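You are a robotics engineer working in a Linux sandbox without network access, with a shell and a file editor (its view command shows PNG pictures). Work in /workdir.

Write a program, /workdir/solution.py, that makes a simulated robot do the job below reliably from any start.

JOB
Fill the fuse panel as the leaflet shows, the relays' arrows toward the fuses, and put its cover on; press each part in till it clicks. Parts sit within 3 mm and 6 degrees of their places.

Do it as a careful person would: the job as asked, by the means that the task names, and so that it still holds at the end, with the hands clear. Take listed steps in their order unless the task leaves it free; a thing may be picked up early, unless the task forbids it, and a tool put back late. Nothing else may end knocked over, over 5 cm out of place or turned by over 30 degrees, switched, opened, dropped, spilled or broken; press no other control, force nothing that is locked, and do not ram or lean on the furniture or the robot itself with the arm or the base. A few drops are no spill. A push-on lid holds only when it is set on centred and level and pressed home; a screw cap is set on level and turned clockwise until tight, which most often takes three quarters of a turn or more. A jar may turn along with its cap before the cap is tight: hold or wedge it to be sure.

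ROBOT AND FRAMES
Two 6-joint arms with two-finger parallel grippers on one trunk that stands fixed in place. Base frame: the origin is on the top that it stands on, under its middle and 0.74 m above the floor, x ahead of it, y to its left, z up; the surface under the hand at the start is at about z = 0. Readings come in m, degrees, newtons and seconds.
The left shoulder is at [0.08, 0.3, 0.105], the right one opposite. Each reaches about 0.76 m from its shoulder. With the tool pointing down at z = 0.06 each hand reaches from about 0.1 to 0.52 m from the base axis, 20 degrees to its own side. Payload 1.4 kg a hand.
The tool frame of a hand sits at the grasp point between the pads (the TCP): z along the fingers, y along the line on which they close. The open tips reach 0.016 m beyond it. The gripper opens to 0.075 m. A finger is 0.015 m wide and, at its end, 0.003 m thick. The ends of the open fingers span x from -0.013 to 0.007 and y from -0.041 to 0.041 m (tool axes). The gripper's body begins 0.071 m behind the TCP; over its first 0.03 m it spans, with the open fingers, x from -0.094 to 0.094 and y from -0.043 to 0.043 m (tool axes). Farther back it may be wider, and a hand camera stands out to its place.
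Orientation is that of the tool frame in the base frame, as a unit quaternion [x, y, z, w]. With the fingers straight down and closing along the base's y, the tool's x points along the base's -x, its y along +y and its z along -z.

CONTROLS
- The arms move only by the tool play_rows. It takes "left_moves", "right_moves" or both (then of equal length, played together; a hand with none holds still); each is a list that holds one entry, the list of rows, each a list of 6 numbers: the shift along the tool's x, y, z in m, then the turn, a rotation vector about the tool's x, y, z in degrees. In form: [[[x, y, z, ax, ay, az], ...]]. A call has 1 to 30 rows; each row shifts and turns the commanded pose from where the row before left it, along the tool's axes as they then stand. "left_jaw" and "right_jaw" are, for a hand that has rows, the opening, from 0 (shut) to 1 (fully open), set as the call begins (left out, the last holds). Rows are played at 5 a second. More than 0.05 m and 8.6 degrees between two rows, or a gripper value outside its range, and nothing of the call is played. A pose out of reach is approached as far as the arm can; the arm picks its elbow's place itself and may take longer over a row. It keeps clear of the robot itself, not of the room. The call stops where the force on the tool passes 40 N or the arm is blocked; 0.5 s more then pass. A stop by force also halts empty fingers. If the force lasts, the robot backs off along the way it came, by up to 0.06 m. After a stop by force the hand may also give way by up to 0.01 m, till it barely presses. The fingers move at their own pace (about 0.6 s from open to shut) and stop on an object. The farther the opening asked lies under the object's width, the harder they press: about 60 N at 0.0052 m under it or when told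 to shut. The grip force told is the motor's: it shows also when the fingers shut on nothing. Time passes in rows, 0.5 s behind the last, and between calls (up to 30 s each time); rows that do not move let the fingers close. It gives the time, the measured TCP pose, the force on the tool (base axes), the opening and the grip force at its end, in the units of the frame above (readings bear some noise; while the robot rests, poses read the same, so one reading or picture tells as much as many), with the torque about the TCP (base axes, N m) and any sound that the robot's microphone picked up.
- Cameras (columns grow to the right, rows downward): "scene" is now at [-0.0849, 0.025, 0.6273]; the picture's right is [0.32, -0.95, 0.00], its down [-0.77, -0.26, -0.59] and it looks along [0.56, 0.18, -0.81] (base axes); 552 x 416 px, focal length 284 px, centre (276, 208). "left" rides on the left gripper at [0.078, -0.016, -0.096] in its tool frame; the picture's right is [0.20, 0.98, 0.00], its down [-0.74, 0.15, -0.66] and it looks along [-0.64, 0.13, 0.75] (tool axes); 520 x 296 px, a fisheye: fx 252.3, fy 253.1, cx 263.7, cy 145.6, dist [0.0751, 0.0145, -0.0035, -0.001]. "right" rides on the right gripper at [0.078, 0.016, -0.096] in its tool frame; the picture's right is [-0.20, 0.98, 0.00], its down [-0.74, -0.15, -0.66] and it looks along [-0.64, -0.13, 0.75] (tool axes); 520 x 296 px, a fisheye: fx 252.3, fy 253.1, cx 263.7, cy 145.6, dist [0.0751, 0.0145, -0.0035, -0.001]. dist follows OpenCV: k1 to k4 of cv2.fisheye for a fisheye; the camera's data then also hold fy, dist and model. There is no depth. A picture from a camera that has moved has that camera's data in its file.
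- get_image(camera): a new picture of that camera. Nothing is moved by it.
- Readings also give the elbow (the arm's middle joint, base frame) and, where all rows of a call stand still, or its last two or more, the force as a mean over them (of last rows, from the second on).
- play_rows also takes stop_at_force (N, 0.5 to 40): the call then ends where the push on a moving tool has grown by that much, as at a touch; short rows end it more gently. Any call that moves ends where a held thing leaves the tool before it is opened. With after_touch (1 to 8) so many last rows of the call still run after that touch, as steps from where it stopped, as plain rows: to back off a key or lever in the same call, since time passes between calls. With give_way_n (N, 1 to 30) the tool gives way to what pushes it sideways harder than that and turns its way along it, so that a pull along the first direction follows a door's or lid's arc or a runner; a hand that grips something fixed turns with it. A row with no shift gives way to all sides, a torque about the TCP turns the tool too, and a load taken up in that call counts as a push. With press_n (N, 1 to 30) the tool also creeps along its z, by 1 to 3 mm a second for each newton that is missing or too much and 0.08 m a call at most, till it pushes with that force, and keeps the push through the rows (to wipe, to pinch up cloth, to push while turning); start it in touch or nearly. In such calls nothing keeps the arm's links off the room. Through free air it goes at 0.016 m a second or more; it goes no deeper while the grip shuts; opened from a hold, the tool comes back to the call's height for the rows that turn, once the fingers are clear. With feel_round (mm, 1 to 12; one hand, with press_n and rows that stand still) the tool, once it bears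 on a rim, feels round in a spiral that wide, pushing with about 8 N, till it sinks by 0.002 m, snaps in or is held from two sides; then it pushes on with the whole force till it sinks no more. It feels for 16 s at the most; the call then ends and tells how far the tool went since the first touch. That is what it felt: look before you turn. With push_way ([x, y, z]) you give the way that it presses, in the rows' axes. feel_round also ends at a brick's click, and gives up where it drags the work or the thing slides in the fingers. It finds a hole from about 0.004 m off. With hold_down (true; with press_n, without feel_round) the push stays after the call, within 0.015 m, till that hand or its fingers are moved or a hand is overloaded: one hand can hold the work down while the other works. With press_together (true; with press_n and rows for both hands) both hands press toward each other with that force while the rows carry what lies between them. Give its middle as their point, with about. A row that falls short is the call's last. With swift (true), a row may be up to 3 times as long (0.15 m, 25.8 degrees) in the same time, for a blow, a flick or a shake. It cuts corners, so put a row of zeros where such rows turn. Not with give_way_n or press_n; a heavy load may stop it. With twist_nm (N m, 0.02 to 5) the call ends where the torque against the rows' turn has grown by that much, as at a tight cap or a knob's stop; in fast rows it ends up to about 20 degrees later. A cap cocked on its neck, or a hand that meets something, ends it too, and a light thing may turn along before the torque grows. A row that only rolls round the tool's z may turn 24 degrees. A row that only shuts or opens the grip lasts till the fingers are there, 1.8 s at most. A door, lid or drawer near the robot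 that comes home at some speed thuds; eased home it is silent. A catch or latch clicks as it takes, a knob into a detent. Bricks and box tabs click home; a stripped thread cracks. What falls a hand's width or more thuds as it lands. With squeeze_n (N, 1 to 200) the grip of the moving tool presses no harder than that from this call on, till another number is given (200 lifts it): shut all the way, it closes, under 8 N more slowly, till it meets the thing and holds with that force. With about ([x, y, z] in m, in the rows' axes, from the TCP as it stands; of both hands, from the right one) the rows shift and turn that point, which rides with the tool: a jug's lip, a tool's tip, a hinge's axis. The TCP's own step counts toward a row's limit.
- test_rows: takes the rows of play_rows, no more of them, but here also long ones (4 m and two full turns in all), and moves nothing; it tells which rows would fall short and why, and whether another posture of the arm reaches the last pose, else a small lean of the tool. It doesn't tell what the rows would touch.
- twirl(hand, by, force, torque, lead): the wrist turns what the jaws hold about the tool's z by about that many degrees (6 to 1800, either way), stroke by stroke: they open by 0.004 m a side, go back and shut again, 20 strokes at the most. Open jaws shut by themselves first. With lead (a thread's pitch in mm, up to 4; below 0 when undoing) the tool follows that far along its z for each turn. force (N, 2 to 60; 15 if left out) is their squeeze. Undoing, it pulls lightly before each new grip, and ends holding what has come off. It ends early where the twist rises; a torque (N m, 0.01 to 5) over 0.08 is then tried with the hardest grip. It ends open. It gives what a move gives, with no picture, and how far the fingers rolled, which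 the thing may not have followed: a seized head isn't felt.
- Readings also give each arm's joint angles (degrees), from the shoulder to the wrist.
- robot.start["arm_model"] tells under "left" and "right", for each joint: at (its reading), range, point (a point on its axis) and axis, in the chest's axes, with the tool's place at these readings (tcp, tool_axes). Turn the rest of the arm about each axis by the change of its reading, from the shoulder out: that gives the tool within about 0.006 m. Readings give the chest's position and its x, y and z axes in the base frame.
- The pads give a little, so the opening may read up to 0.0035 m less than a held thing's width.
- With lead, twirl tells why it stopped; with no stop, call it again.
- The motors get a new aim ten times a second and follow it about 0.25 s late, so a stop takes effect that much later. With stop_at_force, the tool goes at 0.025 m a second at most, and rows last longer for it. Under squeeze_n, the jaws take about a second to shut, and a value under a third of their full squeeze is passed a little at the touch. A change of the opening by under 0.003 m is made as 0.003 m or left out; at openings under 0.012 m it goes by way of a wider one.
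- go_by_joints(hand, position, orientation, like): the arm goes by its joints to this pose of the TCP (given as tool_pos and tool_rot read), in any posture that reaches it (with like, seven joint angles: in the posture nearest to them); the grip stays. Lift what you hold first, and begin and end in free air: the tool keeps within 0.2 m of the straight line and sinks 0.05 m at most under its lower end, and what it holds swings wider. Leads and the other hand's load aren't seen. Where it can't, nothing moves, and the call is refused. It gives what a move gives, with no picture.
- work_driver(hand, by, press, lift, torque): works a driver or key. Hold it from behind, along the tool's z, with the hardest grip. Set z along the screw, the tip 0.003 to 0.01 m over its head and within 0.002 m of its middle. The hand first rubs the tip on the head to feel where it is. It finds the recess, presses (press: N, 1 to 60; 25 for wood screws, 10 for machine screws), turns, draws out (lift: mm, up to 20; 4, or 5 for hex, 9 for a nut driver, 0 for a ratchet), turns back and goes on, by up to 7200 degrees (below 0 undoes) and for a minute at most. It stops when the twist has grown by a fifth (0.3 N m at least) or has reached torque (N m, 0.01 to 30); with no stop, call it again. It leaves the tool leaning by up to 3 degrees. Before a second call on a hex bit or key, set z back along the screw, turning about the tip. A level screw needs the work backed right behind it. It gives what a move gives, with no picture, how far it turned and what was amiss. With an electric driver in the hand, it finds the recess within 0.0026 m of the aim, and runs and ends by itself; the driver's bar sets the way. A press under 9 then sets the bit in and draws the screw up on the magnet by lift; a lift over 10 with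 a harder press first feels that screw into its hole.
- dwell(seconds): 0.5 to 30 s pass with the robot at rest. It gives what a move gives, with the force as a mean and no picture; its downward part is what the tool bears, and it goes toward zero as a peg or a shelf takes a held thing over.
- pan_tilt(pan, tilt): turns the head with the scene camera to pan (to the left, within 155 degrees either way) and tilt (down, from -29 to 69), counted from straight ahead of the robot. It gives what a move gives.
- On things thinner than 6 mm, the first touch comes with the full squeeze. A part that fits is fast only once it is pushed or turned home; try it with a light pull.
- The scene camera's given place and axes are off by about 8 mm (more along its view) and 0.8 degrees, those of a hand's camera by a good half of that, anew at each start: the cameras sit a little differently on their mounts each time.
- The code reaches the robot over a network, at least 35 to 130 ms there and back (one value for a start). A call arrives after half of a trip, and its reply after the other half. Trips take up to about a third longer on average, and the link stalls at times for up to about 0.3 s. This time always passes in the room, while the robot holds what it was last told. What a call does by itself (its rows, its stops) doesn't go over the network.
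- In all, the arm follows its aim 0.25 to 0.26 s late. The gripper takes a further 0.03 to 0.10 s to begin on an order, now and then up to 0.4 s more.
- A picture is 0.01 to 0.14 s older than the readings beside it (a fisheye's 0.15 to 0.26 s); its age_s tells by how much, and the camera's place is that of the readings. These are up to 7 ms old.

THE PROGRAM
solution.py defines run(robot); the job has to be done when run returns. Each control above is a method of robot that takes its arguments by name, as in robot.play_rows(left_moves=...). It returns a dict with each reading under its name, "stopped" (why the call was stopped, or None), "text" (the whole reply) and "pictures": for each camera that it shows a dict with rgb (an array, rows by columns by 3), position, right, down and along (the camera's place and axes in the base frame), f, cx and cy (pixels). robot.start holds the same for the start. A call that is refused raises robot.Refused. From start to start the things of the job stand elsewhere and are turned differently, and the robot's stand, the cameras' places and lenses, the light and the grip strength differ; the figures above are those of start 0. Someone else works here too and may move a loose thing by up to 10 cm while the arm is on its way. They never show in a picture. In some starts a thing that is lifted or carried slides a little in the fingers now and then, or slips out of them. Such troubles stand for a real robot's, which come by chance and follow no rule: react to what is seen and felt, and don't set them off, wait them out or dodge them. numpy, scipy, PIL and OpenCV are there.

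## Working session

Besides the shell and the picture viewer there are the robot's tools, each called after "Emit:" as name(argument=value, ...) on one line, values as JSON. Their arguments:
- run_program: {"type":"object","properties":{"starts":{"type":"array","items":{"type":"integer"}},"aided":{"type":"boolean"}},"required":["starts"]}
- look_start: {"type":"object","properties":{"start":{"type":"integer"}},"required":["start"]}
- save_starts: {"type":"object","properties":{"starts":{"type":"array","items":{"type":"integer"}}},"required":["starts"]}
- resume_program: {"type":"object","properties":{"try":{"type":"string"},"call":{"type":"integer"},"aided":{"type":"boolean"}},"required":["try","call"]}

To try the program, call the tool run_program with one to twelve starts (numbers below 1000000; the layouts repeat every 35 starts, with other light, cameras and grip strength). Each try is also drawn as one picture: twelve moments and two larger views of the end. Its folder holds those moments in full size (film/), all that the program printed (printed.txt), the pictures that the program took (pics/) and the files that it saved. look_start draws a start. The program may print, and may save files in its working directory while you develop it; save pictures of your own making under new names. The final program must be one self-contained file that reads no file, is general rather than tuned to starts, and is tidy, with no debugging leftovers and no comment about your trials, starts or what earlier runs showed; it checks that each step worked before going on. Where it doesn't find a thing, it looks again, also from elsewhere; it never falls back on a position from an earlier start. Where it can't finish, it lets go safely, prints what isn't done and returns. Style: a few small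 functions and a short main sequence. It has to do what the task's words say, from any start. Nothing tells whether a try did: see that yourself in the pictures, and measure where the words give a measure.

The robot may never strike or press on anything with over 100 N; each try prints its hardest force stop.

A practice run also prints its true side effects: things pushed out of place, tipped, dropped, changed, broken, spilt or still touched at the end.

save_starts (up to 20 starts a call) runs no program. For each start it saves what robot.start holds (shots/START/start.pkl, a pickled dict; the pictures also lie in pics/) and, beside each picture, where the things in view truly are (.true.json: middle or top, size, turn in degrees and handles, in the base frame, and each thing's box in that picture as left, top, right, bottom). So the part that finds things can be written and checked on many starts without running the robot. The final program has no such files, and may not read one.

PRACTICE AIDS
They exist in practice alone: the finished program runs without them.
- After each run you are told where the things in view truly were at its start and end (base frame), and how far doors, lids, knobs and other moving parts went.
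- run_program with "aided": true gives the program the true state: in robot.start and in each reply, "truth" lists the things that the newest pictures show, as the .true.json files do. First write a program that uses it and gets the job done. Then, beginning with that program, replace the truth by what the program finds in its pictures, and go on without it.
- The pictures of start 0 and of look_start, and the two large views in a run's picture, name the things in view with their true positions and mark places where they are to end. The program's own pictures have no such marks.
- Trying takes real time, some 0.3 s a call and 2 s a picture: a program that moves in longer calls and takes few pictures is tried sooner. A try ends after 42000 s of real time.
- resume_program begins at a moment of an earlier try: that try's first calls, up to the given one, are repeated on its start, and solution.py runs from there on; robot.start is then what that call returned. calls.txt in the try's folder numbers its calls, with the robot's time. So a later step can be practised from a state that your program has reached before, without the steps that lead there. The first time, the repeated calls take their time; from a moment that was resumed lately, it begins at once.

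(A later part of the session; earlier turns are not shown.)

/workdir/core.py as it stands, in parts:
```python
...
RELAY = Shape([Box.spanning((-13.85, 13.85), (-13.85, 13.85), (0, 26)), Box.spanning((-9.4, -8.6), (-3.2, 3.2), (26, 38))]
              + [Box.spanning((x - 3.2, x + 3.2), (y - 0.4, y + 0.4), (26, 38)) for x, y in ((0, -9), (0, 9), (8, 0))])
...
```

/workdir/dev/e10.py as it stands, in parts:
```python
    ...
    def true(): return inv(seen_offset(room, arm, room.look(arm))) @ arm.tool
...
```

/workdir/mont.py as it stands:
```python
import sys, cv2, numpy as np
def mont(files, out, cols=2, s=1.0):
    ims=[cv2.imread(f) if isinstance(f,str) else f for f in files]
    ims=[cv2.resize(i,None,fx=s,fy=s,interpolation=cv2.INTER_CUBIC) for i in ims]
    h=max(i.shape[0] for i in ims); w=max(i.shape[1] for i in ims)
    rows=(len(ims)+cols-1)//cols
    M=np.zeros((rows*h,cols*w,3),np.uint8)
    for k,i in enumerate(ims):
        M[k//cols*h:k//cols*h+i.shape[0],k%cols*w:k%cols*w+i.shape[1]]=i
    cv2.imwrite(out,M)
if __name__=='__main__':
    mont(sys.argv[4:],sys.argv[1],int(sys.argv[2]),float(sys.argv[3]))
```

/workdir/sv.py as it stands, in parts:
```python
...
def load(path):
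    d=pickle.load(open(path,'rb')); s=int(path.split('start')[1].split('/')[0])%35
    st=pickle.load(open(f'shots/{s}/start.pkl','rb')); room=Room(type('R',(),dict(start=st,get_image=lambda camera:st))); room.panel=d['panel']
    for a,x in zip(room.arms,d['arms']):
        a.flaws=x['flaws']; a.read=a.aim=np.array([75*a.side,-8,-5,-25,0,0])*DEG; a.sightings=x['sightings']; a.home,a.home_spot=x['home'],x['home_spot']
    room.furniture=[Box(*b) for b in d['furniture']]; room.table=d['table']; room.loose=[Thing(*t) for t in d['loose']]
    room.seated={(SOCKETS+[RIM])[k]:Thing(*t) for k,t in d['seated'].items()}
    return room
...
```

```bash
cd /workdir && cat src/80_job.py
```

```text
# ---------------------------------------------------------------- handling parts

def arrive(room, arm, tool, opening=None, hover=None, margin=0):
    """Go to a pose from which the tool can move straight on to the given one, give or take a margin; tell whether there was a way."""
    hover = behind(tool, APPROACH) if hover is None else hover
    with contextlib.suppress(OutOfReach):
        onward = np.r_[arm.line(tool, 15 * MM, hover), arm.solve(pose(margin * np.array([X, Y, -X, -Y])) @ tool)[0]]
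        if any(room.reach(arm, arm.solve(hover)[0], opening, wanted * MM, onward) for wanted in (25, 10)):
            arm.anchor()
            return True
    return False


def squared(load):
    """The frame of a held thing once the pads have centred it and turned it square to them."""
    axis = closing_axis(inv(load.frame))
    middle = (load.shape.length / 2 if axis == 2 else 0.012) * Z
    normal = load.frame[:3, axis]
    axes = Rotation.align_vectors([np.sign(normal[1]) * Y], [normal])[0].as_matrix() @ load.frame[:3, :3]
    return pose(place(load.frame, [middle])[0] * [1, 0, 1], axes) @ pose(-middle)


def clasp(arm, thing, hold):
    """Shut the fingers on a thing, and check by their opening that they have it."""
    arm.grip(0)
    if not -5 * MM < arm.opening - hold.width < 3 * MM and (closing_axis(hold.frame) < 2 or arm.opening < 15 * MM):
        log('missed', arm.opening * 1000, hold.width * 1000); snap(f'miss{_N[0]}', arm)  #DEV
        arm.grip(hold.opening)
        raise Trouble(f'the {arm.name} hand missed the {thing.kind} part')
    arm.load, arm.width = Thing(thing.kind, inv(arm.tool) @ thing.frame), arm.opening
    arm.load.frame = squared(arm.load)


def release(arm, slack):
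    arm.load = None
    arm.grip(arm.opening + slack)


def check_load(arm):
    if arm.opening < 0.6 * arm.width:
        raise Trouble(f'the {arm.load.kind} part slipped from the {arm.name} hand')


def come_at(room, thing, plans):
    """Bring a hand before a thing, by the first of the plans that there is a way for; gives that plan."""
    failed = []
    for arm, hold in plans:
        if len(failed) < 24 and not any(arm is one and angle_between(hold.frame, frame) < 12 * DEG for one, frame in failed):
            room.park(room.other(arm))
            if arrive(room, arm, thing.frame @ hold.frame, hold.opening, margin=7 * MM):
                return arm, hold
            failed.append((arm, hold.frame))
    raise Trouble(f'no hand can get at the {thing.kind} part')


def confirm(room, arm, thing):
    """Correct a resting thing's place by the camera of the hand that is about to touch it."""
    evidence = [room.observe(arm, thing)]
    thing.frame = locate(evidence, thing, (3.5, 3.5, 1.2, 0, 0, 4))
    thing.likeness = likeness(evidence, thing)
    shot('pre', evidence[0], thing)  #DEV
    if thing.likeness < 0.5 - 0.05 * min(room.setbacks_at(thing.middle), 3):
        raise Trouble(f'the {thing.kind} part is not where it was')


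def rocking(before, force):
    """Rows of an upward force that grows from one value to another while a small sideways force goes round."""
    return 1.5 * turn(Z, np.arange(8) * 60 * DEG) @ X * (np.arange(8) < 6)[:, None] + np.outer(np.interp(range(8), (0, 3), (before, force)), Z)


def draw_out(arm):
    """Raise the held part by a pure upward force, lest its blades bind in their slits."""
    level, tip = arm.tool[2, 3] + 13 * MM, place(arm.load.frame, [arm.load.shape.length * Z])[0]
    for force in (3, 3, 4, 5, 7, 10, 14, 18, 23) + (28,) * 25:
        arm.anchor()
        arm.lean(pose(np.outer(np.linspace(1, 3, 8), Z) * MM) @ arm.tool, tip, rocking(2, force))
        log('draw', force, (arm.tool[2, 3] - level) * 1000, np.array(arm.reply[arm.name + '_wrist_force']))  #DEV
        if arm.tool[2, 3] > level:
            return arm.anchor()
    arm.anchor()
    kind = arm.load.kind
    release(arm, 9 * MM)
    raise Trouble(f'the {kind} part is stuck')


def pick(room, thing, plans):
    """Take a thing from where it rests; gives the arm that has it."""
    arm, hold = come_at(room, thing, plans)
    confirm(room, arm, thing)
    log('pre', thing.kind, arm.name, closing_axis(hold.frame), 'tilt', int(np.arccos(-(thing.frame @ hold.frame)[2, 2].clip(-1, 1)) / DEG), 'open', hold.opening * 1000, 'q', thing.likeness, 'cost', hold.cost)  #DEV
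    tool = thing.frame @ hold.frame
    room.failed_picks.append((arm, tool))
    arm.settle(behind(tool, min(2 * thing.shape.half[0], 0.026) + 4 * MM))
    # A flat fuse is safest to take with the fingertips brushing the table.
    arm.move(pose(-(thing.shape is FUSE) * min(1.5 + room.setbacks_at(thing.middle), 4) * MM * Z) @ tool, 4 * MM)
    log('down', (arm.tool - tool)[:3, 3] * 1000)  #DEV
    short = (arm.tool - tool)[:3, 3]
    if short[2] > (8 if thing.shape is COVER else 5) * MM or norm(short) > 10 * MM:
        raise Trouble(f'the {arm.name} hand met something on its way to the {thing.kind} part')
    clasp(arm, thing, hold)
    if thing.shape is not COVER and thing.frame[2, 2] < -0.8:
        draw_out(arm)
    room.loose.remove(thing)
    arm.back_off(APPROACH * unit(Z - tool[:3, 2]))
    check_load(arm)
    room.failed_picks.pop()
    return arm


def drag(room, thing):
    """Draw a cramped part into the open with shut fingertips on its top; tell whether there was a way to."""
    for arm, tool, shift in plan_drag(room, thing)[:12]:
        room.park(room.other(arm))
        if arrive(room, arm, tool, 0, margin=7 * MM):
            spot = thing.middle
            confirm(room, arm, thing)
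            tool = pose((thing.middle - spot) * [1, 1, 0]) @ tool
            arm.settle(pose(7 * MM * Z) @ tool)
            shares = np.linspace(-0.3, 1.05, 24)
            arm.lean(pose(np.outer(shares.clip(0, 1), shift) + np.outer(np.interp(shares, (-0.3, -0.1), (5, -2)), Z) * MM) @ tool,
                     TIP * Z, np.outer(ramp(shares, -0.2, -0.05), unit(shift) - 3 * Z))
            log('dragged', arm.name, 'tilt', int(np.arccos(-tool[2, 2]) / DEG), shift * 1000, (arm.tool - tool)[:3, 3] * 1000)  #DEV
            arm.anchor()
            arm.back_off(APPROACH * unit(Z - tool[:3, 2]))
            room.setbacks.append(spot)
            thing.frame = pose(0.7 * shift) @ thing.frame
            return True
    return False


def set_down(room, arm, tool):
    """Lower the held thing to the table, let go and draw back."""
    arm.move(tool, 5 * MM)
    check_load(arm)
    room.loose.append(Thing(arm.load.kind, arm.tool @ arm.load.frame))
    room.lost = room.loose[-1].middle
    log('laid', room.loose[-1].middle * 1000)  #DEV
    release(arm, 14 * MM)
    arm.back_off(-APPROACH * tool[:3, 2])


def lay_down(room, arm, giver):
    """Lay the held part flat on free table."""
    room.park(room.other(arm))
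    for tool in plan_lay(room, arm, giver)[:6]:
        if arrive(room, arm, tool):
            return set_down(room, arm, tool)
    raise Trouble('there is no free place to lay a part down')


def read_head(evidence, thing):
    """Turn a relay's frame to its arrow, and tell its kind by whether its print is lighter or darker than its head."""
    view, frames = evidence.view, thing.frame @ spin(Z, np.arange(4) * 90 * DEG)
    heads = np.log(5 + np.array([view.flatten(view.rgb, frame, (11 * MM, 11 * MM), 0.5 * MM) for frame in frames]).clip(0))
    redness = (heads[..., 0] - heads[..., 1])[:, 29:38, 18:27].mean((1, 2))
    log('head', redness - np.median(redness)) if redness.max() - np.median(redness) < 0.25 else 0  #DEV
    if redness.max() - np.median(redness) < 0.1:
        return False
    thing.frame, bands = frames[redness.argmax()], heads[redness.argmax(), :, 4:-4, 1].mean(1)
    contrast = bands[8:15].mean() - (bands[:3].mean() + bands[20:23].mean()) / 2
    log('print', contrast, thing.kind)  #DEV
    if -0.03 < contrast < 0.1:
        return False
    thing.kind = 'grey' if contrast > 0 else 'white'
    return True


def sight_part(room, arm, thing, shift, pivot):
    """Correct a part's pose by a hand's camera. It may be off by shifts (mm) and turns (degrees): along and about
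    the line on which the fingers close, across the line of sight, and along the line of sight."""
    evidence = Evidence(room.look(arm))
    closing = arm.tool[:3, 1]
    across = unit(np.cross(closing, thing.middle - evidence.eye))
    thing.frame = locate([evidence], thing, np.r_[shift, pivot], np.c_[closing, across, np.cross(closing, across)])
    thing.likeness = likeness([evidence], thing)
    shot('part', evidence, thing)  #DEV
    return evidence


def sight_load(room, arm):
    """Measure anew how a thing sits in the hand."""
    check_load(arm)
    thing = Thing(arm.load.kind, arm.tool @ arm.load.frame)
    sight_part(room, arm, thing, (0.4, 3, 0.6), (0.9, 0.4, 0.4))
    log('load', untwist(inv(arm.load.frame) @ inv(arm.tool) @ thing.frame) / np.repeat([MM, DEG], 3), round(thing.likeness, 2))  #DEV
    arm.load.frame = inv(arm.tool) @ thing.frame


def offer(room, giver, holds):
    """Bring the held part to where the other hand can take it with one of these holds; gives that hold, or None."""
    room.park(room.other(giver))
    for hold in itertools.islice(passes(giver.load.shape, inv(squared(giver.load)), holds), 8):
        if any(room.reach(giver, q) for q in plan_meeting(room, giver, hold)[:4]):
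            return hold
    return None


def hand_over(room, giver, row):
    """Let the other hand take the held part by its head. Gives the socket that it can be set into then, or None."""
    taker = room.other(giver)
    for _ in range(4):
        hold = offer(room, giver, head_holds(room, taker, row, giver.load.kind))
        if hold is None:
            log('no offer', giver.load.frame[2, :3])  #DEV
            return None
        sight_load(room, giver)
        expected = giver.tool @ giver.load.frame
        thing = Thing(giver.load.kind, expected)
        if not arrive(room, taker, thing.frame @ hold.frame, hold.opening):
            continue
        evidence = sight_part(room, taker, thing, (6, 6, 1.3), (0.6, 2, 1.2))
        seen = thing.frame
        log('offered', untwist(inv(expected) @ thing.frame) / np.repeat([MM, DEG], 3), round(thing.likeness, 2), 'lean', int(np.arccos(hold.frame[2, 2].clip(-1, 1)) / DEG), thing.middle * 1000)  #DEV
        if thing.likeness < 0.68 or thing.shape is RELAY and not read_head(evidence, thing):
            continue
        # The arms never agree exactly about a place, so only the arrow's side is news to the giver.
        giver.load = Thing(thing.kind, giver.load.frame @ inv(seen) @ thing.frame)
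        at_hand = [one for one in head_holds(room, taker, row, thing.kind) if angle_between(taker.tool, thing.frame @ one.frame) < 25 * DEG]
        hold = next(passes(thing.shape, inv(squared(giver.load)), at_hand), None)
        if hold:
            break
    else:
        return None
    taker.settle(behind(thing.frame @ hold.frame, 15 * MM))
    sight_part(room, taker, thing, (1.5, 1.5, 0.5), (0.5, 1.5, 1))
    taker.move(thing.frame @ hold.frame, 4 * MM)
    clasp(taker, thing, hold)
    release(giver, 16 * MM)
    giver.back_off(-0.05 * giver.tool[:3, 2])
    room.park(giver)
    return hold.socket


def seen_offset(room, arm, view):
    """The correction that takes poses at the panel to where this arm, as it stands, has to reckon them."""
    tool, eye, offset = arm.tool, view.frame, np.eye(4)
    corners = place(room.panel @ pose(LABELS), grid((-4, 4), (-10, 10), [0]) * MM) - eye[:3, 3]
    screens = view.screens + [box for thing in room.things() for box in thing.boxes]
    screens += [box.at(tool) for box in arm.load.boxes[arm.load.shape is COVER:]] if arm.load else []
    clear = np.all([entry(box, eye[:3, 3], corners).min(-1) > 1 for box in screens], 0)
    for reach, least in ((8 * MM, 0.66), (2 * MM, 0.75)):
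        found, spots = read_labels(view, offset @ room.panel, reach, least)
        if not clear[found].any():
            break
        points, spots = place(room.panel, LABELS[found[clear[found]]]), spots[clear[found]]

        def misses(steps):
            errors = view.pixels(place(tool @ twist(steps) @ inv(tool), points)) - spots
            return np.concatenate([errors.reshape(len(steps), -1) / 0.4, steps / np.repeat([3 * MM, 0.6 * DEG], 3)], 1)

        step = fit(misses, np.zeros(6), np.full(6, 1e-5), 10)
        offset = tool @ twist(step) @ inv(tool)
        log('labels', found[clear[found]], 'rms', np.sqrt((misses(step[None])[0, :-6] ** 2).mean()).round(2) * 0.4, step / np.repeat([MM, DEG], 3)) if reach < 3 * MM else 0  #DEV
    return offset


def seen_miss(room, arm, seat):
    """How far the end of the held thing is from its seat, in the seat's axes, and the arm's offset."""
    offset, end = seen_offset(room, arm, room.look(arm)), pose(arm.load.shape.length * Z)
    return (inv(offset @ seat @ end) @ arm.tool @ arm.load.frame @ end)[:3, 3], offset


def along_row(shape):
    """The axes of a part that lie along its row of sockets and across it."""
    return (X, Y) if shape is FUSE else (Y, X)


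def gauge(room, arm, seat):
    """Touch the panel beside the pocket with the blades, to learn how far the held part is from the camera. Gives the arm's offset."""
    shape, grip = arm.load.shape, inv(arm.load.frame)
    top, tip = 2 * shape.half[2] - shape.length - POCKET_DEPTH, place(arm.load.frame, [shape.length * Z])[0]
    asides = np.outer([13] if shape is RELAY else [10.5, -10.5], X) * MM
    aside = asides[room.gap(arm, arm.solve(seat @ pose(asides + top * Z) @ grip)[0], loaded=False).argmax()]
    arm.move(seat @ pose(aside + (top - 8 * MM) * Z) @ grip, 5 * MM)
    arm.lean(seat @ pose(aside + np.outer(top + np.array([-5, -2, 1, 3, 4, 4]) * MM, Z)) @ grip, tip, np.outer([0, 0, 1, 2, 3, 3], -Z))
    miss, offset = seen_miss(room, arm, seat)
    ray = unit(tip - arm.eye[:3, 3])
    shift = np.clip((top - miss[2]) / (ray @ arm.load.frame[:3, 2]), -8 * MM, 8 * MM)
    log('gauge', miss * 1000, 'shift', shift * 1000)  #DEV
    arm.load.frame = pose(shift * ray) @ arm.load.frame
    return offset


def engage(room, arm, seat):
    """Rub the blades lightly over the pocket's floor till they drop into their slits. Gives the tool pose for the seat, or None."""
    offset = gauge(room, arm, seat)
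    shape, grip = arm.load.shape, inv(arm.load.frame)
    floor, tip = 2 * shape.half[2] - shape.length, place(arm.load.frame, [shape.length * Z])[0]
    (along, across), phase = along_row(shape), np.linspace(-0.2, 1.12, 30)
    stroke, drift = np.sin(np.outer((4, 2), np.pi * phase.clip(0, 1)))
    shifts = (np.outer(2.5 * stroke, along) + np.outer(1.2 * drift, across) + np.outer(np.interp(phase, (-0.2, 0), (-7, 1.5)), Z)) * MM
    forces = np.outer(3 * stroke, along) + np.outer(np.interp(phase, (-0.08, 0, 1, 1.05), (0, 2.5, 2.5, 7)), Z)
    for aside in np.array([0, 2, -2, 0.7]) * MM:
        spot = seat @ pose(aside * across + floor * Z)
        above = offset @ spot @ pose(-13 * MM * Z) @ grip
        arm.follow(np.r_[arm.line(pose((above - arm.tool)[2, 3] * Z) @ arm.tool, 4 * MM), arm.solve(np.array([above] * 2))[0]])
        arm.anchor()
        offset = seen_miss(room, arm, seat)[1]
        arm.settle(offset @ spot @ pose(-9 * MM * Z) @ grip)
        arm.lean(offset @ spot @ pose(shifts) @ grip, tip, forces @ seat[:3, :3].T)
        miss = seen_miss(room, arm, seat)[0]
        log('rub', aside * 1000, miss * 1000)  #DEV
        if miss[2] > floor + 3 * MM:
            return offset @ seat @ pose(miss * [0.7, 0.7, 0]) @ grip
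    return None


def press(arm, home, point, forces):
    """Push a point of the tool straight down, harder and harder, until it clicks; then stop pushing."""
    for before, force in zip((6,) + forces, forces):
        clicked = arm.lean(home, point, rocking(-before, -force))
        if clicked:
            break
    log('pressed', clicked, force, 'F', arm.reply[arm.name + '_wrist_force'][2], arm.robot.t); z0 = arm.tool[2, 3]  #DEV
    if not arm.anchor():
        arm.send([arm.read] * 3)
    log('eased', (arm.tool[2, 3] - z0) * 1000, np.array(arm.reply[arm.name + '_wrist_force']))  #DEV
    return clicked


def insert(room, arm, socket):
    """Set the held part into its socket and press it till it clicks; tell whether it is home."""
    hold = Hold(inv(arm.load.frame), arm.opening, arm.opening)
    seat, spare = way_in(room, arm, socket, hold, 2.5 * MM)
    if spare < 0 or not arrive(room, arm, seat @ hold.frame, hover=pose(42 * MM * Z) @ seat @ hold.frame):
        log('no way in', spare)  #DEV
        return False
    for _ in range(2):
        sight_load(room, arm)
        home = engage(room, arm, seat)
        if home is not None and press(arm, home, place(arm.load.frame, [arm.load.shape.length * Z])[0], (12, 18, 23, 27, 31, 35)):
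            log('home', seen_miss(room, arm, seat)[0] * 1000)  #DEV
            release(arm, 9 * MM)
            arm.back_off(0.035 * Z)
            if not arm.clicked():
                room.lost = seat[:3, 3]
                raise Trouble(f'the {socket.kind} part came out of its socket again')
            room.seated[socket] = Thing(socket.kind, seat)
            thing = Thing(socket.kind, seat); v = room.look(arm); off = seen_offset(room, arm, v); thing.frame = off @ seat; ev = Evidence(v, [b.at(off) for t in room.things() if t.frame is not seat for b in t.boxes]); thing.frame = locate([ev], thing, (0.5, 0.5, 4, 0, 0, 0)); log('check', (inv(off @ seat) @ thing.frame)[:3, 3] * 1000, likeness([ev], thing)); shot('seat', ev, thing)  #DEV
            return True
        log('stuck', seen_miss(room, arm, seat)[0] * 1000)  #DEV
        draw_out(arm)
        arm.move(pose(42 * MM * Z) @ seat @ inv(arm.load.frame), 6 * MM)
        arm.anchor()
    return False


def recover(room):
    """After a mishap: draw the hands back, lay down what they still hold, and forget what they have lost."""
    for arm in room.arms:
        if arm.load:
            arm.grip(0)
            if arm.opening < 4 * MM:
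                room.lost, arm.load = arm.tool[:3, 3], None
        if room.gap(arm, arm.q[None])[0] < 15 * MM:
            arm.back_off(-APPROACH * arm.tool[:3, 2])
    for arm in room.arms:
        if arm.load and arm.load.shape is COVER:
            shift_cover(room, arm)
        elif arm.load:
            lay_down(room, arm, arm)


def doubt(room, thing):
    """Forget what looks so vague or fails so often that it may not be a part at all, and search for its kind."""
    room.loose.remove(thing)
    room.setbacks.append(thing.middle)
    search(room, thing.kind, thing.middle)


def fill(room, row):
    """One try at bringing a part to a socket of a row. It may end with the part laid down where it is easier to take."""
    kinds = [socket.kind for socket in row if socket not in room.seated]
    parts = [thing for thing in room.loose if family(thing.kind) in map(family, kinds)]
    if not parts:
        return search(room, kinds[0], room.lost)
    thing = min(parts, key=lambda one: room.setbacks_at(one.middle) + norm(one.middle - room.lost))
    room.lost, setbacks = thing.middle, room.setbacks_at(thing.middle)
    if setbacks % 4 == 3:
        return doubt(room, thing)
    thing = inspect(room, thing)
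    log('inspected', thing and (thing.kind, thing.middle * 1000, thing.frame[2, :3], round(float(thing.likeness), 2)), room.robot.t)  #DEV
    if thing is None:
        raise Trouble('a part is not where it was')
    if setbacks < 2 and thing.likeness < 0.68:
        return doubt(room, thing)
    if setbacks % 4 == 1 and thing.likeness > 0.75 and thing.middle[2] < 22 * MM and drag(room, thing):
        return
    thing.kind = thing.kind if thing.kind in kinds else kinds[0]
    takers = {arm: head_holds(room, arm, row, thing.kind) for arm in room.arms}
    giver = pick(room, thing, plan_pick(room, thing, takers))
    socket = hand_over(room, giver, row)
    arm = room.other(giver) if socket else giver
    if not (socket and insert(room, arm, socket)):
        setter = max(room.arms, key=lambda one: sum(np.exp(-hold.cost) for hold in head_holds(room, one, row, arm.load.kind)))
        lay_down(room, arm, room.other(setter))
```

```bash
cd /workdir && ls runs/049_start67 | grep -v jpg | head -30; cat runs/049_start67/printed.txt | tail -30 | cut -c1-400; ls shots | head -50 | tr '\n' ' '
```

```text
calls.txt
data.pk
film
film.png
i0.state
i1.state
i2.state
i3.state
k.state
k1.state
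k2.state
k3.state
k4.state
log.txt
pics
printed.txt
s0221_pre.pkl
s0244_pre.pkl
s0256_part.pkl
s0264_part.pkl
s0274_part.pkl
s0279_part.pkl
s0285_part.pkl
s0297_part.pkl
s0317_seat.pkl
s0349_pre.pkl
s0361_part.pkl
s0368_part.pkl
s0375_part.pkl
s0379_part.pkl
0 1 10 11 12 13 14 15 16 17 18 19 2 20 21 22 23 24 25 26 27 28 29 3 30 31 32 33 34 35 36 37 38 39 4 5 6 7 8 9 
```

```bash
cd /workdir && cat src/70_holds.py; cat sv.py; cat dev/d1.py
```

```text
# ---------------------------------------------------------------- how to hold a part

# Tool axes, in a part's frame, for fingers that close along its x, y or z.
ACROSS = np.array([spin(Z, 90 * DEG), np.eye(4), spin(X, 90 * DEG)])
POCKET_DEPTH = 6 * MM
APPROACH = 40 * MM


@dataclass(eq=False)
class Hold:
    """The tool's pose in a thing's frame, with the thing's width between the pads and the opening to come with."""
    frame: np.ndarray
    width: float
    opening: float
    cost: float = 0
    socket: Socket = None


def behind(tool, distance):
    return tool @ pose(np.multiply.outer(distance, -Z))


def closing_axis(hold_frame):
    return np.abs(hold_frame[:3, 1]).argmax()


def seats(room, socket):
    """The frames that a part may have when it is home in its socket."""
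    shape = SHAPES[socket.kind]
    height = shape.length if shape is COVER else 2 * shape.half[2] - POCKET_DEPTH
    yaws = {RELAY: [0], FUSE: [-90, 90], COVER: [0, 180]}[shape]
    return [room.panel @ pose(socket.mouth + height * Z) @ HEAD_UP @ spin(Z, yaw * DEG) for yaw in yaws]


def way_in(room, arm, socket, hold, graze=1 * MM):
    """The seat that the arm reaches best with this hold, and how much room its joints have on the way down."""
    options = []
    for seat in seats(room, socket):
        q, spare = arm.solve(pose(np.outer([0, 20 * MM, 42 * MM], Z)) @ seat @ hold.frame)
        # A nearly straight elbow is too stiff to feel the way in.
        spare = np.minimum(spare, q[:, 2] + 41 * DEG)
        clear = spare.min() > 0 and room.gap(arm, q, hold.width + 7 * MM, alone=True, loaded=False).min() > -graze
        options.append((seat, spare.min() if clear else -1))
    return max(options, key=lambda option: option[1])


def head_holds(room, arm, row, kind):
    """The holds from the head with which the arm can set a part into an open socket of a row, the best first."""
    half, holds = SHAPES[kind].half, []
    sockets = [socket for socket in row if socket.kind == kind and socket not in room.seated]
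    for socket, axis, flip, lean in itertools.product(sockets, (0, 1), (0, np.pi), (0, -10, 10, -20, 20, -30, 30)):
        frame = pose((9 - abs(lean) / 15) * MM * Z) @ ACROSS[axis] @ spin(Y, lean * DEG) @ spin(Z, flip) @ pose(-TIP * Z)
        hold = Hold(frame, 2 * half[axis], 2 * half[axis] + 16 * MM, socket=socket)
        spare = way_in(room, arm, socket, hold)[1]
        if spare > 4 * DEG:
            hold.cost = (lean / 22) ** 2 + ramp(spare, 14 * DEG, 4 * DEG)
            holds.append(hold)
    return sorted(holds, key=lambda hold: hold.cost)


def passes(shape, giver, holds):
    """Those of the holds that a second hand can take while a first one, at this pose in the part's frame, has it."""
    axis, tried = closing_axis(giver), set()
    boxes = [box.at(giver) for extra in (0, 16 * MM) for box in hand_boxes(2 * shape.half[axis] + extra)]
    for hold in holds:
        if closing_axis(hold.frame) + axis == 1 and hold.frame.tobytes() not in tried:
            tried.add(hold.frame.tobytes())
            points = np.concatenate([hand_points(hold.width), hand_points(hold.opening)])
            if gap_to(boxes, place(behind(hold.frame, np.array([0, 0.015, 0.03])), points)).min() > 2.5 * MM:
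                yield hold


def side_holds(thing, rich):
    """Holds that come at a resting part from above; the rich choice also has askew and off-centre ones."""
    shape, holds = thing.shape, []
    rolls, slides = ((0, -6, 6, -14, 14), (0, -6, 6)) if rich else ([0], [0])
    options = grid(np.arange(24) * 15, (0, 180), rolls, slides, (0.67, 0.35, 0, -0.4), (16, 7))
    lean, flip, roll, slide, share, slack = (options * [DEG, DEG, DEG, MM, 1, MM]).T
    for axis in range(3):
        width, aim = (shape.length, shape.length / 2) if axis == 2 else (2 * shape.half[axis], 1.2 * shape.half[2])
        axes = ACROSS[axis] @ spin(Y, lean) @ spin(Z, flip)
        extent = (shape.half / (np.abs(axes[:, :3, 2]) + 1e-9)).min(-1)
        frames = pose(aim * Z) @ axes @ pose(np.outer(slide, X) + np.outer(share * extent, Z)) @ spin(X, roll) @ pose(-TIP * Z)
        tools = thing.frame @ frames
        lowest = place(tools, [TIP * Z])[:, 0, 2] - 6 * MM * np.abs(tools[:, 2, 0]) - (width + slack) / 2 * np.abs(tools[:, 2, 1])
        tilt, overlap = np.arccos(np.clip(-tools[:, 2, 2], -1, 1)), extent * (1 + share) - np.abs(np.sin(roll)) * width / 2
        # A finger may get wedged between a relay's blades.
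        costs = ((tilt / (30 * DEG)) ** 2 + np.abs(roll) / (8 * DEG) + np.abs(slide) / (6 * MM) + 0.8 * (slack < 10 * MM)
                 + 4 * ramp(overlap, 8 * MM, 2 * MM) ** 2 + np.abs(overlap - 17 * MM) / 0.05 + (axis == 2) * (6 if shape is RELAY else 1))
        fitting = (tilt < 50 * DEG) & (lowest > 0.9 * MM) & (overlap > 2 * MM)
        holds += [Hold(frames[i], width, width + slack[i], costs[i]) for i in np.flatnonzero(fitting)]
    return holds


def rate_holds(room, thing, holds):
    """The arms and holds with which a thing can be reached, with costs that grow where it is tight, the best first."""
    rated = []
    for arm, opening in itertools.product(room.arms, {hold.opening for hold in holds}):
        some = [hold for hold in holds if hold.opening == opening]
        tools = thing.frame @ np.array([hold.frame for hold in some])
        q, spare = arm.solve(behind(tools[:, None], np.array([0, 0.4, 1]) * APPROACH))
        spare = spare.min(1)
        for stage in range(3):
            alive = spare > 2 * DEG
            gaps = np.full(len(some), 1.) if stage == 0 else gaps
            gaps[alive] = np.minimum(gaps[alive], room.gap(arm, q[alive, stage], opening, thing, alone=True))
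            spare[gaps < -1 * MM] = 0
        costs = 8 * ramp(gaps, 6 * MM, -1 * MM) ** 2 + 2 * ramp(spare, 12 * DEG, 2 * DEG) ** 2
        rated += [(some[i].cost + costs[i] + 2 * room.failures_like(arm, tools[i]), arm, some[i]) for i in np.flatnonzero(spare > 2 * DEG)]
    return sorted(rated, key=lambda option: option[0])


def plan_pick(room, thing, takers):
    """Arms and holds for picking a part, the best first. One that allows a handover is worth some trouble."""
    rolls, setbacks = [spin(Z, k * 90 * DEG) for k in range(4 if thing.shape is RELAY else 1)], room.setbacks_at(thing.middle)
    rated = rate_holds(room, thing, side_holds(thing, False))
    if setbacks or not rated or rated[0][0] > 2.5:
        rated = rate_holds(room, thing, side_holds(thing, True))
    costs = np.array([cost for cost, _, _ in rated]) + 3.5
    for i, (cost, arm, hold) in enumerate(rated[:150]):
        if cost < costs.min() + 0.7:
            onward = [next(passes(thing.shape, roll @ hold.frame, takers[room.other(arm)]), None) for roll in rolls]
            costs[i] = cost + np.mean([min(one.cost, 3) if one else 3.5 for one in onward])
    return [rated[i][1:] for i in np.argsort(costs + room.random.uniform(0, min(setbacks, 2), len(costs)))]


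def plan_meeting(room, giver, hold):
    """Postures of the giver in which the other arm can take the part with this hold, the best first."""
    taker, count = room.other(giver), 30000
    parts = pose(room.random.uniform((0.1, -0.13, 0.07), (0.32, 0.13, 0.19), (count, 3)), Rotation.random(count, room.random).as_matrix())
    spare = np.full(count, 25 * DEG)
    for arm, frame, distance in [(giver, inv(giver.load.frame), 0), (taker, hold.frame, 0), (giver, inv(giver.load.frame), 0.05), (taker, hold.frame, 0.05)]:
        spare = np.minimum(spare, arm.solve(parts @ behind(frame, distance))[1])
        parts, spare = parts[spare > 8 * DEG], spare[spare > 8 * DEG]
    spots = parts[:, :3, 3]
    worth = 2 * spare - 3 * spots[:, 2] + 6 * np.minimum(PANEL_BOXES[0].at(room.panel).distance(spots * [1, 1, 0]).clip(0), 0.06)
    parts = parts[np.argsort(-worth)[:150]]
    mine, theirs = giver.solve(parts @ inv(giver.load.frame))[0], taker.solve(parts @ hold.frame)[0]
    gaps = np.min([room.gap(giver, mine, 0.04, alone=True), room.gap(taker, theirs, 0.04, alone=True),
                   room.gap(taker, taker.solve(parts @ behind(hold.frame, 0.05))[0], 0.04, alone=True),
                   ball_gap(arm_balls(giver.chain(mine)), BALL_RADII, arm_balls(taker.chain(theirs)), BALL_RADII)], 0)
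    return mine[gaps > 0.025]


def plan_lay(room, arm, giver):
    """Tool poses that lay the held part on free table where the giver can pick it from above, the best first."""
    load, count = arm.load, 4000
    sides = load.frame[:3, :2 if load.shape is RELAY else 1].T
    side = max([*sides, *-sides], key=lambda axis: axis[2] - 0.3 * abs(axis[1]))
    down = turn(unit(np.cross(Z, side) + 1e-9 * Y), min(np.arccos(np.clip(side[2], -1, 1)), 38 * DEG)) @ Z
    attitude = pose(axes=Rotation.align_vectors([-Z], [down])[0].as_matrix())
    lowest = place(attitude, np.concatenate([hand_points(arm.opening + 12 * MM)] + [box.corners() for box in load.boxes]))[:, 2].min()
    spots = room.random.uniform((0.08, -0.4, 1.5 * MM - lowest), (0.45, 0.4, 1.5 * MM - lowest), (count, 3))
    tools = pose(spots, turn(Z, room.random.uniform(-np.pi, np.pi, count))) @ attitude
    parts = tools @ load.frame
    middles = place(parts, [load.shape.half * Z]) * [1, 1, 0] + 5 * MM * Z
    facing = heading(parts[:, :3, 2] - 0.3 * tools[:, :3, 2])
    picks = pose(middles[:, 0] + 0.03 * Z, turn(Z, facing)) @ HEAD_UP
    q, spare = arm.solve(behind(tools[:, None], np.array([0, APPROACH])))
    spare = np.minimum(spare.min(1), giver.solve(picks)[1])
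    space = np.min([box.distance(middles[:, 0]) for box in room.boxes()], 0)
    worth = np.minimum(spare, 20 * DEG) / (20 * DEG) + np.minimum(space, 0.065) / 0.02 - 2 * np.abs(spots[:, 1] - 0.1 * giver.side)
    worth += ramp(POLE[0].distance(middles[:, 0]), 0.06, 0.15)
    best = np.argsort(-np.where((spare > 4 * DEG) & (space > 0.03), worth, -9))[:60]
    gaps = np.minimum(*(room.gap(arm, q[best, stage], arm.opening + 12 * MM, alone=True) for stage in (0, 1)))
    return tools[best[(gaps > 4 * MM) & (spare[best] > 4 * DEG) & (space[best] > 0.03)]]


def leeway(room, spots, skip):
    """How much free table there is around each spot. The arms' bases and the pole call for a wide berth."""
    rim = sample(cv2.distanceTransform(np.uint8(room.table), cv2.DIST_L2, 3), (spots - CELLS[0, 0])[None, :, 1::-1] / CELL)[0] * CELL
    posts = [norm((spots - post)[:, :2]) - 0.1 for post in (room.arms[0].base, room.arms[1].base, POLE[0].frame[:3, 3])]
    return np.min([rim, *posts, *(box.distance(spots) for box in room.boxes(skip))], 0).clip(max=0.06)


def plan_drag(room, thing):
    """Arms, tool poses on top of a cramped part, and shifts that would give it more room, the best first."""
    count, random, boxes = 6000, room.random, room.boxes(thing)
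    shifts = turn(Z, random.uniform(-np.pi, np.pi, count)) @ X * random.uniform(0.03, 0.06, (count, 1))
    gains = leeway(room, thing.middle + shifts, thing) - leeway(room, thing.middle[None], thing)
    track = thing.middle + np.linspace(0, 1, 6)[:, None] * shifts[:, None]
    useful = (gains > 12 * MM) & (gap_to(boxes, track) > min(gap_to(boxes, track[:1, :1])[0] - 2 * MM, 0.02))
    tilts = random.uniform(0, 45 * DEG, count)
    axes = turn(Z, random.uniform(-np.pi, np.pi, count)) @ turn(Y, np.pi + tilts) @ turn(Z, random.uniform(-np.pi, np.pi, count))
    top = np.append(thing.middle[:2], thing.boxes[0].corners()[:, 2].max())
    tools, plans = pose(top + np.outer(np.abs(axes[:, 2, :2]) @ (6 * MM, 3 * MM), Z), axes) @ pose(-TIP * Z), []
    for arm in room.arms:
        q, spare = arm.solve(np.stack([behind(tools, APPROACH), tools, pose(shifts) @ tools], 1))
        some = np.flatnonzero(useful & (spare.min(1) > 5 * DEG))[:300]
        gaps = room.gap(arm, q[some].reshape(-1, 6), 0, thing, alone=True).reshape(-1, 3).min(1) if len(some) else []
        plans += [(gains[i] + 3 * gap - 0.01 * tilts[i], arm, tools[i], shifts[i]) for i, gap in zip(some, gaps) if gap > 3 * MM]
    return [plan[1:] for plan in sorted(plans, key=lambda plan: -plan[0])]
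from core import *
import pickle,glob,time
from mont import mont
np.set_printoptions(precision=1,suppress=True,linewidth=170)
def unpack(d):
    v = View.__new__(View); vars(v).update(d); v.screens = [Box(*b) for b in d.get('screens', [])]; return v
def survey(s):
    d=pickle.load(open(sorted(glob.glob(f'runs/*_start{s}/survey.pk'))[-1],'rb')); d['views']=[unpack(v) for v in d['views']]; d['scenes']=[unpack(v) for v in d['scenes']]; return d
def bgr(v): return v.rgb[...,::-1].clip(0,255).astype(np.uint8).copy()
import sys; sys.path.insert(0,'dev')
def offline(s,run=None):
    f=sorted(glob.glob(f'runs/{run or "*"}_start{s}/cal.state'))[-1]; d=pickle.load(open(f,'rb'))
    st=pickle.load(open(f'shots/{s}/start.pkl','rb')); room=Room(type('R',(),dict(start=st,get_image=lambda camera:st))); room.panel=d['panel']
    for a,x in zip(room.arms,d['arms']): a.flaws=x['flaws']; a.read=a.aim=x['read']
    return room
COL = {'twenty': 'yellow', 'thirty': 'green', 'forty': 'orange', 'fifty': 'red', 'sixty': 'blue', 'grey': 'grey', 'white': 'white'}
def load(path):
    d=pickle.load(open(path,'rb')); s=int(path.split('start')[1].split('/')[0])%35
    st=pickle.load(open(f'shots/{s}/start.pkl','rb')); room=Room(type('R',(),dict(start=st,get_image=lambda camera:st))); room.panel=d['panel']
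    for a,x in zip(room.arms,d['arms']):
        a.flaws=x['flaws']; a.read=a.aim=np.array([75*a.side,-8,-5,-25,0,0])*DEG; a.sightings=x['sightings']; a.home,a.home_spot=x['home'],x['home_spot']
    room.furniture=[Box(*b) for b in d['furniture']]; room.table=d['table']; room.loose=[Thing(*t) for t in d['loose']]
    room.seated={(SOCKETS+[RIM])[k]:Thing(*t) for k,t in d['seated'].items()}
    return room
import json as _j
from PIL import Image
def views_of(room,d,lo,hi):
    out=[]
    for f in sorted(glob.glob(d+'/pics/*.png'),key=lambda f:int(f.split('/')[-1].split('_')[0])):
        n,cam=f.split('/')[-1][:-4].split('_'); n=int(n)
        if not lo<=n<=hi or cam=='scene': continue
        pic=_j.load(open(f[:-4]+'.json')); pic['rgb']=np.array(Image.open(f).convert('RGB'))
        arm=room.arms[cam=='right']; v=View(pic)
        keep=arm.read; arm.read=arm.aim=arm.solve(pose(arm.flaws[24:])@v.frame@inv(arm.mount))[0]; arm.opening=0
        arm.robot=type('R',(),dict(get_image=staticmethod(lambda camera,pic=pic:{'pictures':{camera:pic}})))
        v=room.look(arm); v.n=n; out.append(v); arm.read=arm.aim=keep
    return out
def survey_views(room,d):
    fs=sorted(glob.glob(d+'/pics/*.png'),key=lambda f:int(f.split('/')[-1].split('_')[0]))
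    L=open(d+'/log.txt').read().splitlines(); n=[int(l[1:l.index(']')]) for l in L if ' found ' in l][0]
    k=sum('get_image' in l for l in open(d+'/calls.txt').read().splitlines()[:n])
    fs=fs[3:3+k]; hand=[f for f in fs[2:] if 'scene' not in f]; num=lambda f:int(f.split('/')[-1].split('_')[0])
    skip=sum(len(a.sightings) for a in room.arms)
    pic=_j.load(open([f for f in fs if 'scene' in f][-1][:-4]+'.json')); pic['rgb']=np.array(Image.open([f for f in fs if 'scene' in f][-1]).convert('RGB'))
    return views_of(room,d,num(hand[skip]),num(hand[-1])),View(pic)
def rgbmap(ev,level):
    for e in ev:
        for c in range(3): e.maps['c%d'%c]=e.view.rgb[...,c].copy()
    *m,w=overlay(ev,CELLS+level*Z,['c2','c1','c0']); return (np.dstack(m)*255).astype(np.uint8).copy(),w
import json as _json
CFG = _json.load(open('/workdir/dev/cfg.json')); DATA = []
class Enough(Exception): pass
def progress(room):
    keep(room, f'k{len(room.seated)}'); log('=== seated', len(room.seated), 'cpu', int(_time.process_time())); CFG['n'] -= 1
    if CFG['n'] <= 0: raise Enough()
_lean = Arm.lean
def _quiet(a, *r):
    a.pushing = 1
    try: return _lean(a, *r)
    finally: a.pushing = 0
Arm.lean = _quiet
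def _logsend(a, aims, *r, **k):
    _send(a, aims, *r, **k); DATA.append((a.name, a.read, a.aim, a.reply[a.name + '_wrist_force'], a.reply[a.name + '_torque']))
    if np.abs(a.aim - a.read).max() > 2.5 * DEG and not getattr(a, 'pushing', 0): log('LEAN', a.name, len(aims), (a.aim - a.read) / DEG, a.read / DEG)
Arm.send = _logsend
def begin(robot):
    import glob
    start = robot.start
    if start['time'] == 0:
        room = Room(robot); survey(room); keep(room, 'k'); return room
    t0 = start['time']; c = [(abs(float(f.split('/')[-1].split('_')[0]) - t0) + 1000 * abs(float(f.split('_')[-2]) - start['left_tool_pos'][0]) + 1000 * abs(float(f.split('_')[-1]) - start['right_tool_pos'][0]), f) for f in glob.glob('/workdir/states/*')]
    assert min(c)[0] < 3, min(c)
    room = restore(robot, min(c)[1])
    if room.lost is None: room.lost = room.panel[:3, 3]
    return room
_insert = insert
def insert(room, arm, socket):
    keep(room, f'i{len(room.seated)}'); log('insert', arm.name, SOCKETS.index(socket), 'axis', closing_axis(inv(arm.load.frame)))
    if CFG.get('stop_at_insert'): raise Enough()
    return _insert(room, arm, socket)
def run(robot):
    robot = Spy(robot); room = begin(robot)
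    try:
        for arm in room.arms:
            if arm.load and arm.load.kind == 'cover': close(room, arm)
        for i in CFG.get('rows', (0, 1, 2)): persist(room, fill, ROWS[i], CFG.get('tries', 14))
        if CFG.get('cover'): log('=== cover'); persist(room, cover_up, [RIM], CFG.get('tries', 14))
    except Trouble as t: log('GAVE UP', t)
    except Enough: pass
    finally: _pk.dump(DATA, open('data.pk', 'wb'))
    stand_clear(room)
    log('END', len(room.seated), robot.t, 'cpu', int(_time.process_time()), 'MB', __import__('resource').getrusage(0).ru_maxrss // 1024)
```

Emit:
look_start(start=67)

```text
time: 0.0
left_tool_pos: [0.3978, 0.2938, 0.1143]
left_tool_rot: [-0.003, 1.0, -0.006, -0.005]
left_wrist_force: [-0.3, 0.0, 0.0]
left_torque: [0.03, -0.02, 0.02]
left_opening: 0.075
left_grasp_force: 0.1
left_joint angles: [0.6, 25.1, 0.0, 76.4, 79.1, 89.3, 0.9]
left_elbow: [0.1921, 0.2991, 0.344]
right_tool_pos: [0.3978, -0.294, 0.1212]
right_tool_rot: [0.001, 1.0, 0.005, -0.011]
right_wrist_force: [0.6, 0.2, -1.1]
right_torque: [0.03, 0.01, 0.0]
right_opening: 0.075
right_grasp_force: 0.0
right_joint angles: [0.6, 26.0, 0.0, 73.6, 81.7, 89.4, 0.7]
right_elbow: [0.1961, -0.2992, 0.342]
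chest position: [-0.0, 0.0001, 0.1051]
chest axes: [[1.0, 0.0, 0.0], [0.0, 1.0, 0.0], [0.0, 0.0, 1.0]]
head pan, tilt: [-3.7, 51.1]
pictures: runs/050_start67/pics/000_scene.png, runs/050_start67/pics/000_right.png, runs/050_start67/pics/000_left.png
```

View /workdir/runs/050_start67/pics/000_scene.png

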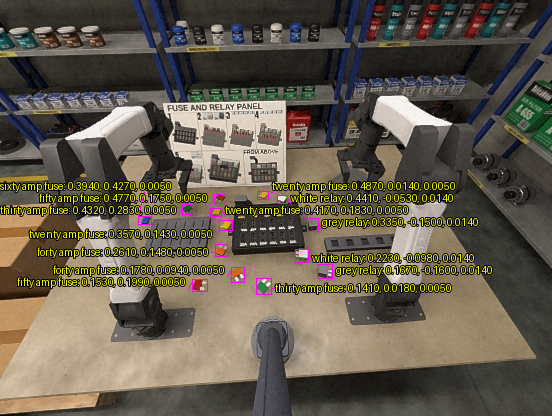

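```bash
cd /workdir && cat > t80.py <<'E'
from sv import *
for k in ('k','k1','k2','k3','k4'):
    room=load(f'runs/049_start67/{k}.state')
    print(k,[(t.kind,(t.middle*1000).round().tolist()) for t in room.loose if t.shape is RELAY])
import json
for f in glob.glob('shots/32/pics/*.true.json')[:1]:
    d=json.load(open(f)); print(str(d)[:600])
E
python3 t80.py
```

```text
k [('grey', [175.0, -160.0, 14.0]), ('grey', [332.0, -151.0, 14.0]), ('white', [229.0, -99.0, 14.0]), ('grey', [135.0, -351.0, 14.0]), ('white', [449.0, -57.0, 14.0])]
k1 [('grey', [175.0, -160.0, 14.0]), ('white', [229.0, -99.0, 14.0]), ('grey', [135.0, -351.0, 14.0]), ('grey', [267.0, -195.0, 32.0])]
k2 [('white', [229.0, -99.0, 14.0]), ('grey', [135.0, -351.0, 14.0])]
k3 [('grey', [135.0, -351.0, 14.0])]
k4 [('grey', [277.0, 362.0, 32.0])]
{'time_s': 0.0, 'things': [{'name': 'fifty amp fuse', 'centre': [0.477, 0.175, 0.005], 'size': [0.009, 0.029, 0.034], 'yaw': 152.0, 'tilt': 90, 'foot_top_z': [0.0, 0.009], 'box': [210, 164, 224, 175]}, {'name': 'thirty amp fuse', 'centre': [0.141, 0.018, 0.005], 'size': [0.009, 0.029, 0.034], 'yaw': -44.0, 'tilt': 90, 'foot_top_z': [0.0, 0.009], 'box': [258, 267, 275, 285]}, {'name': 'twenty amp fuse', 'centre': [0.357, 0.143, 0.005], 'size': [0.009, 0.029, 0.034], 'yaw': 61.0, 'tilt': 90, 'foot_top_z': [0.0, 0.009], 'box': [215, 196, 231, 208]}, {'name': 'sixty amp fuse', 'centre': [0.312, 0.
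```

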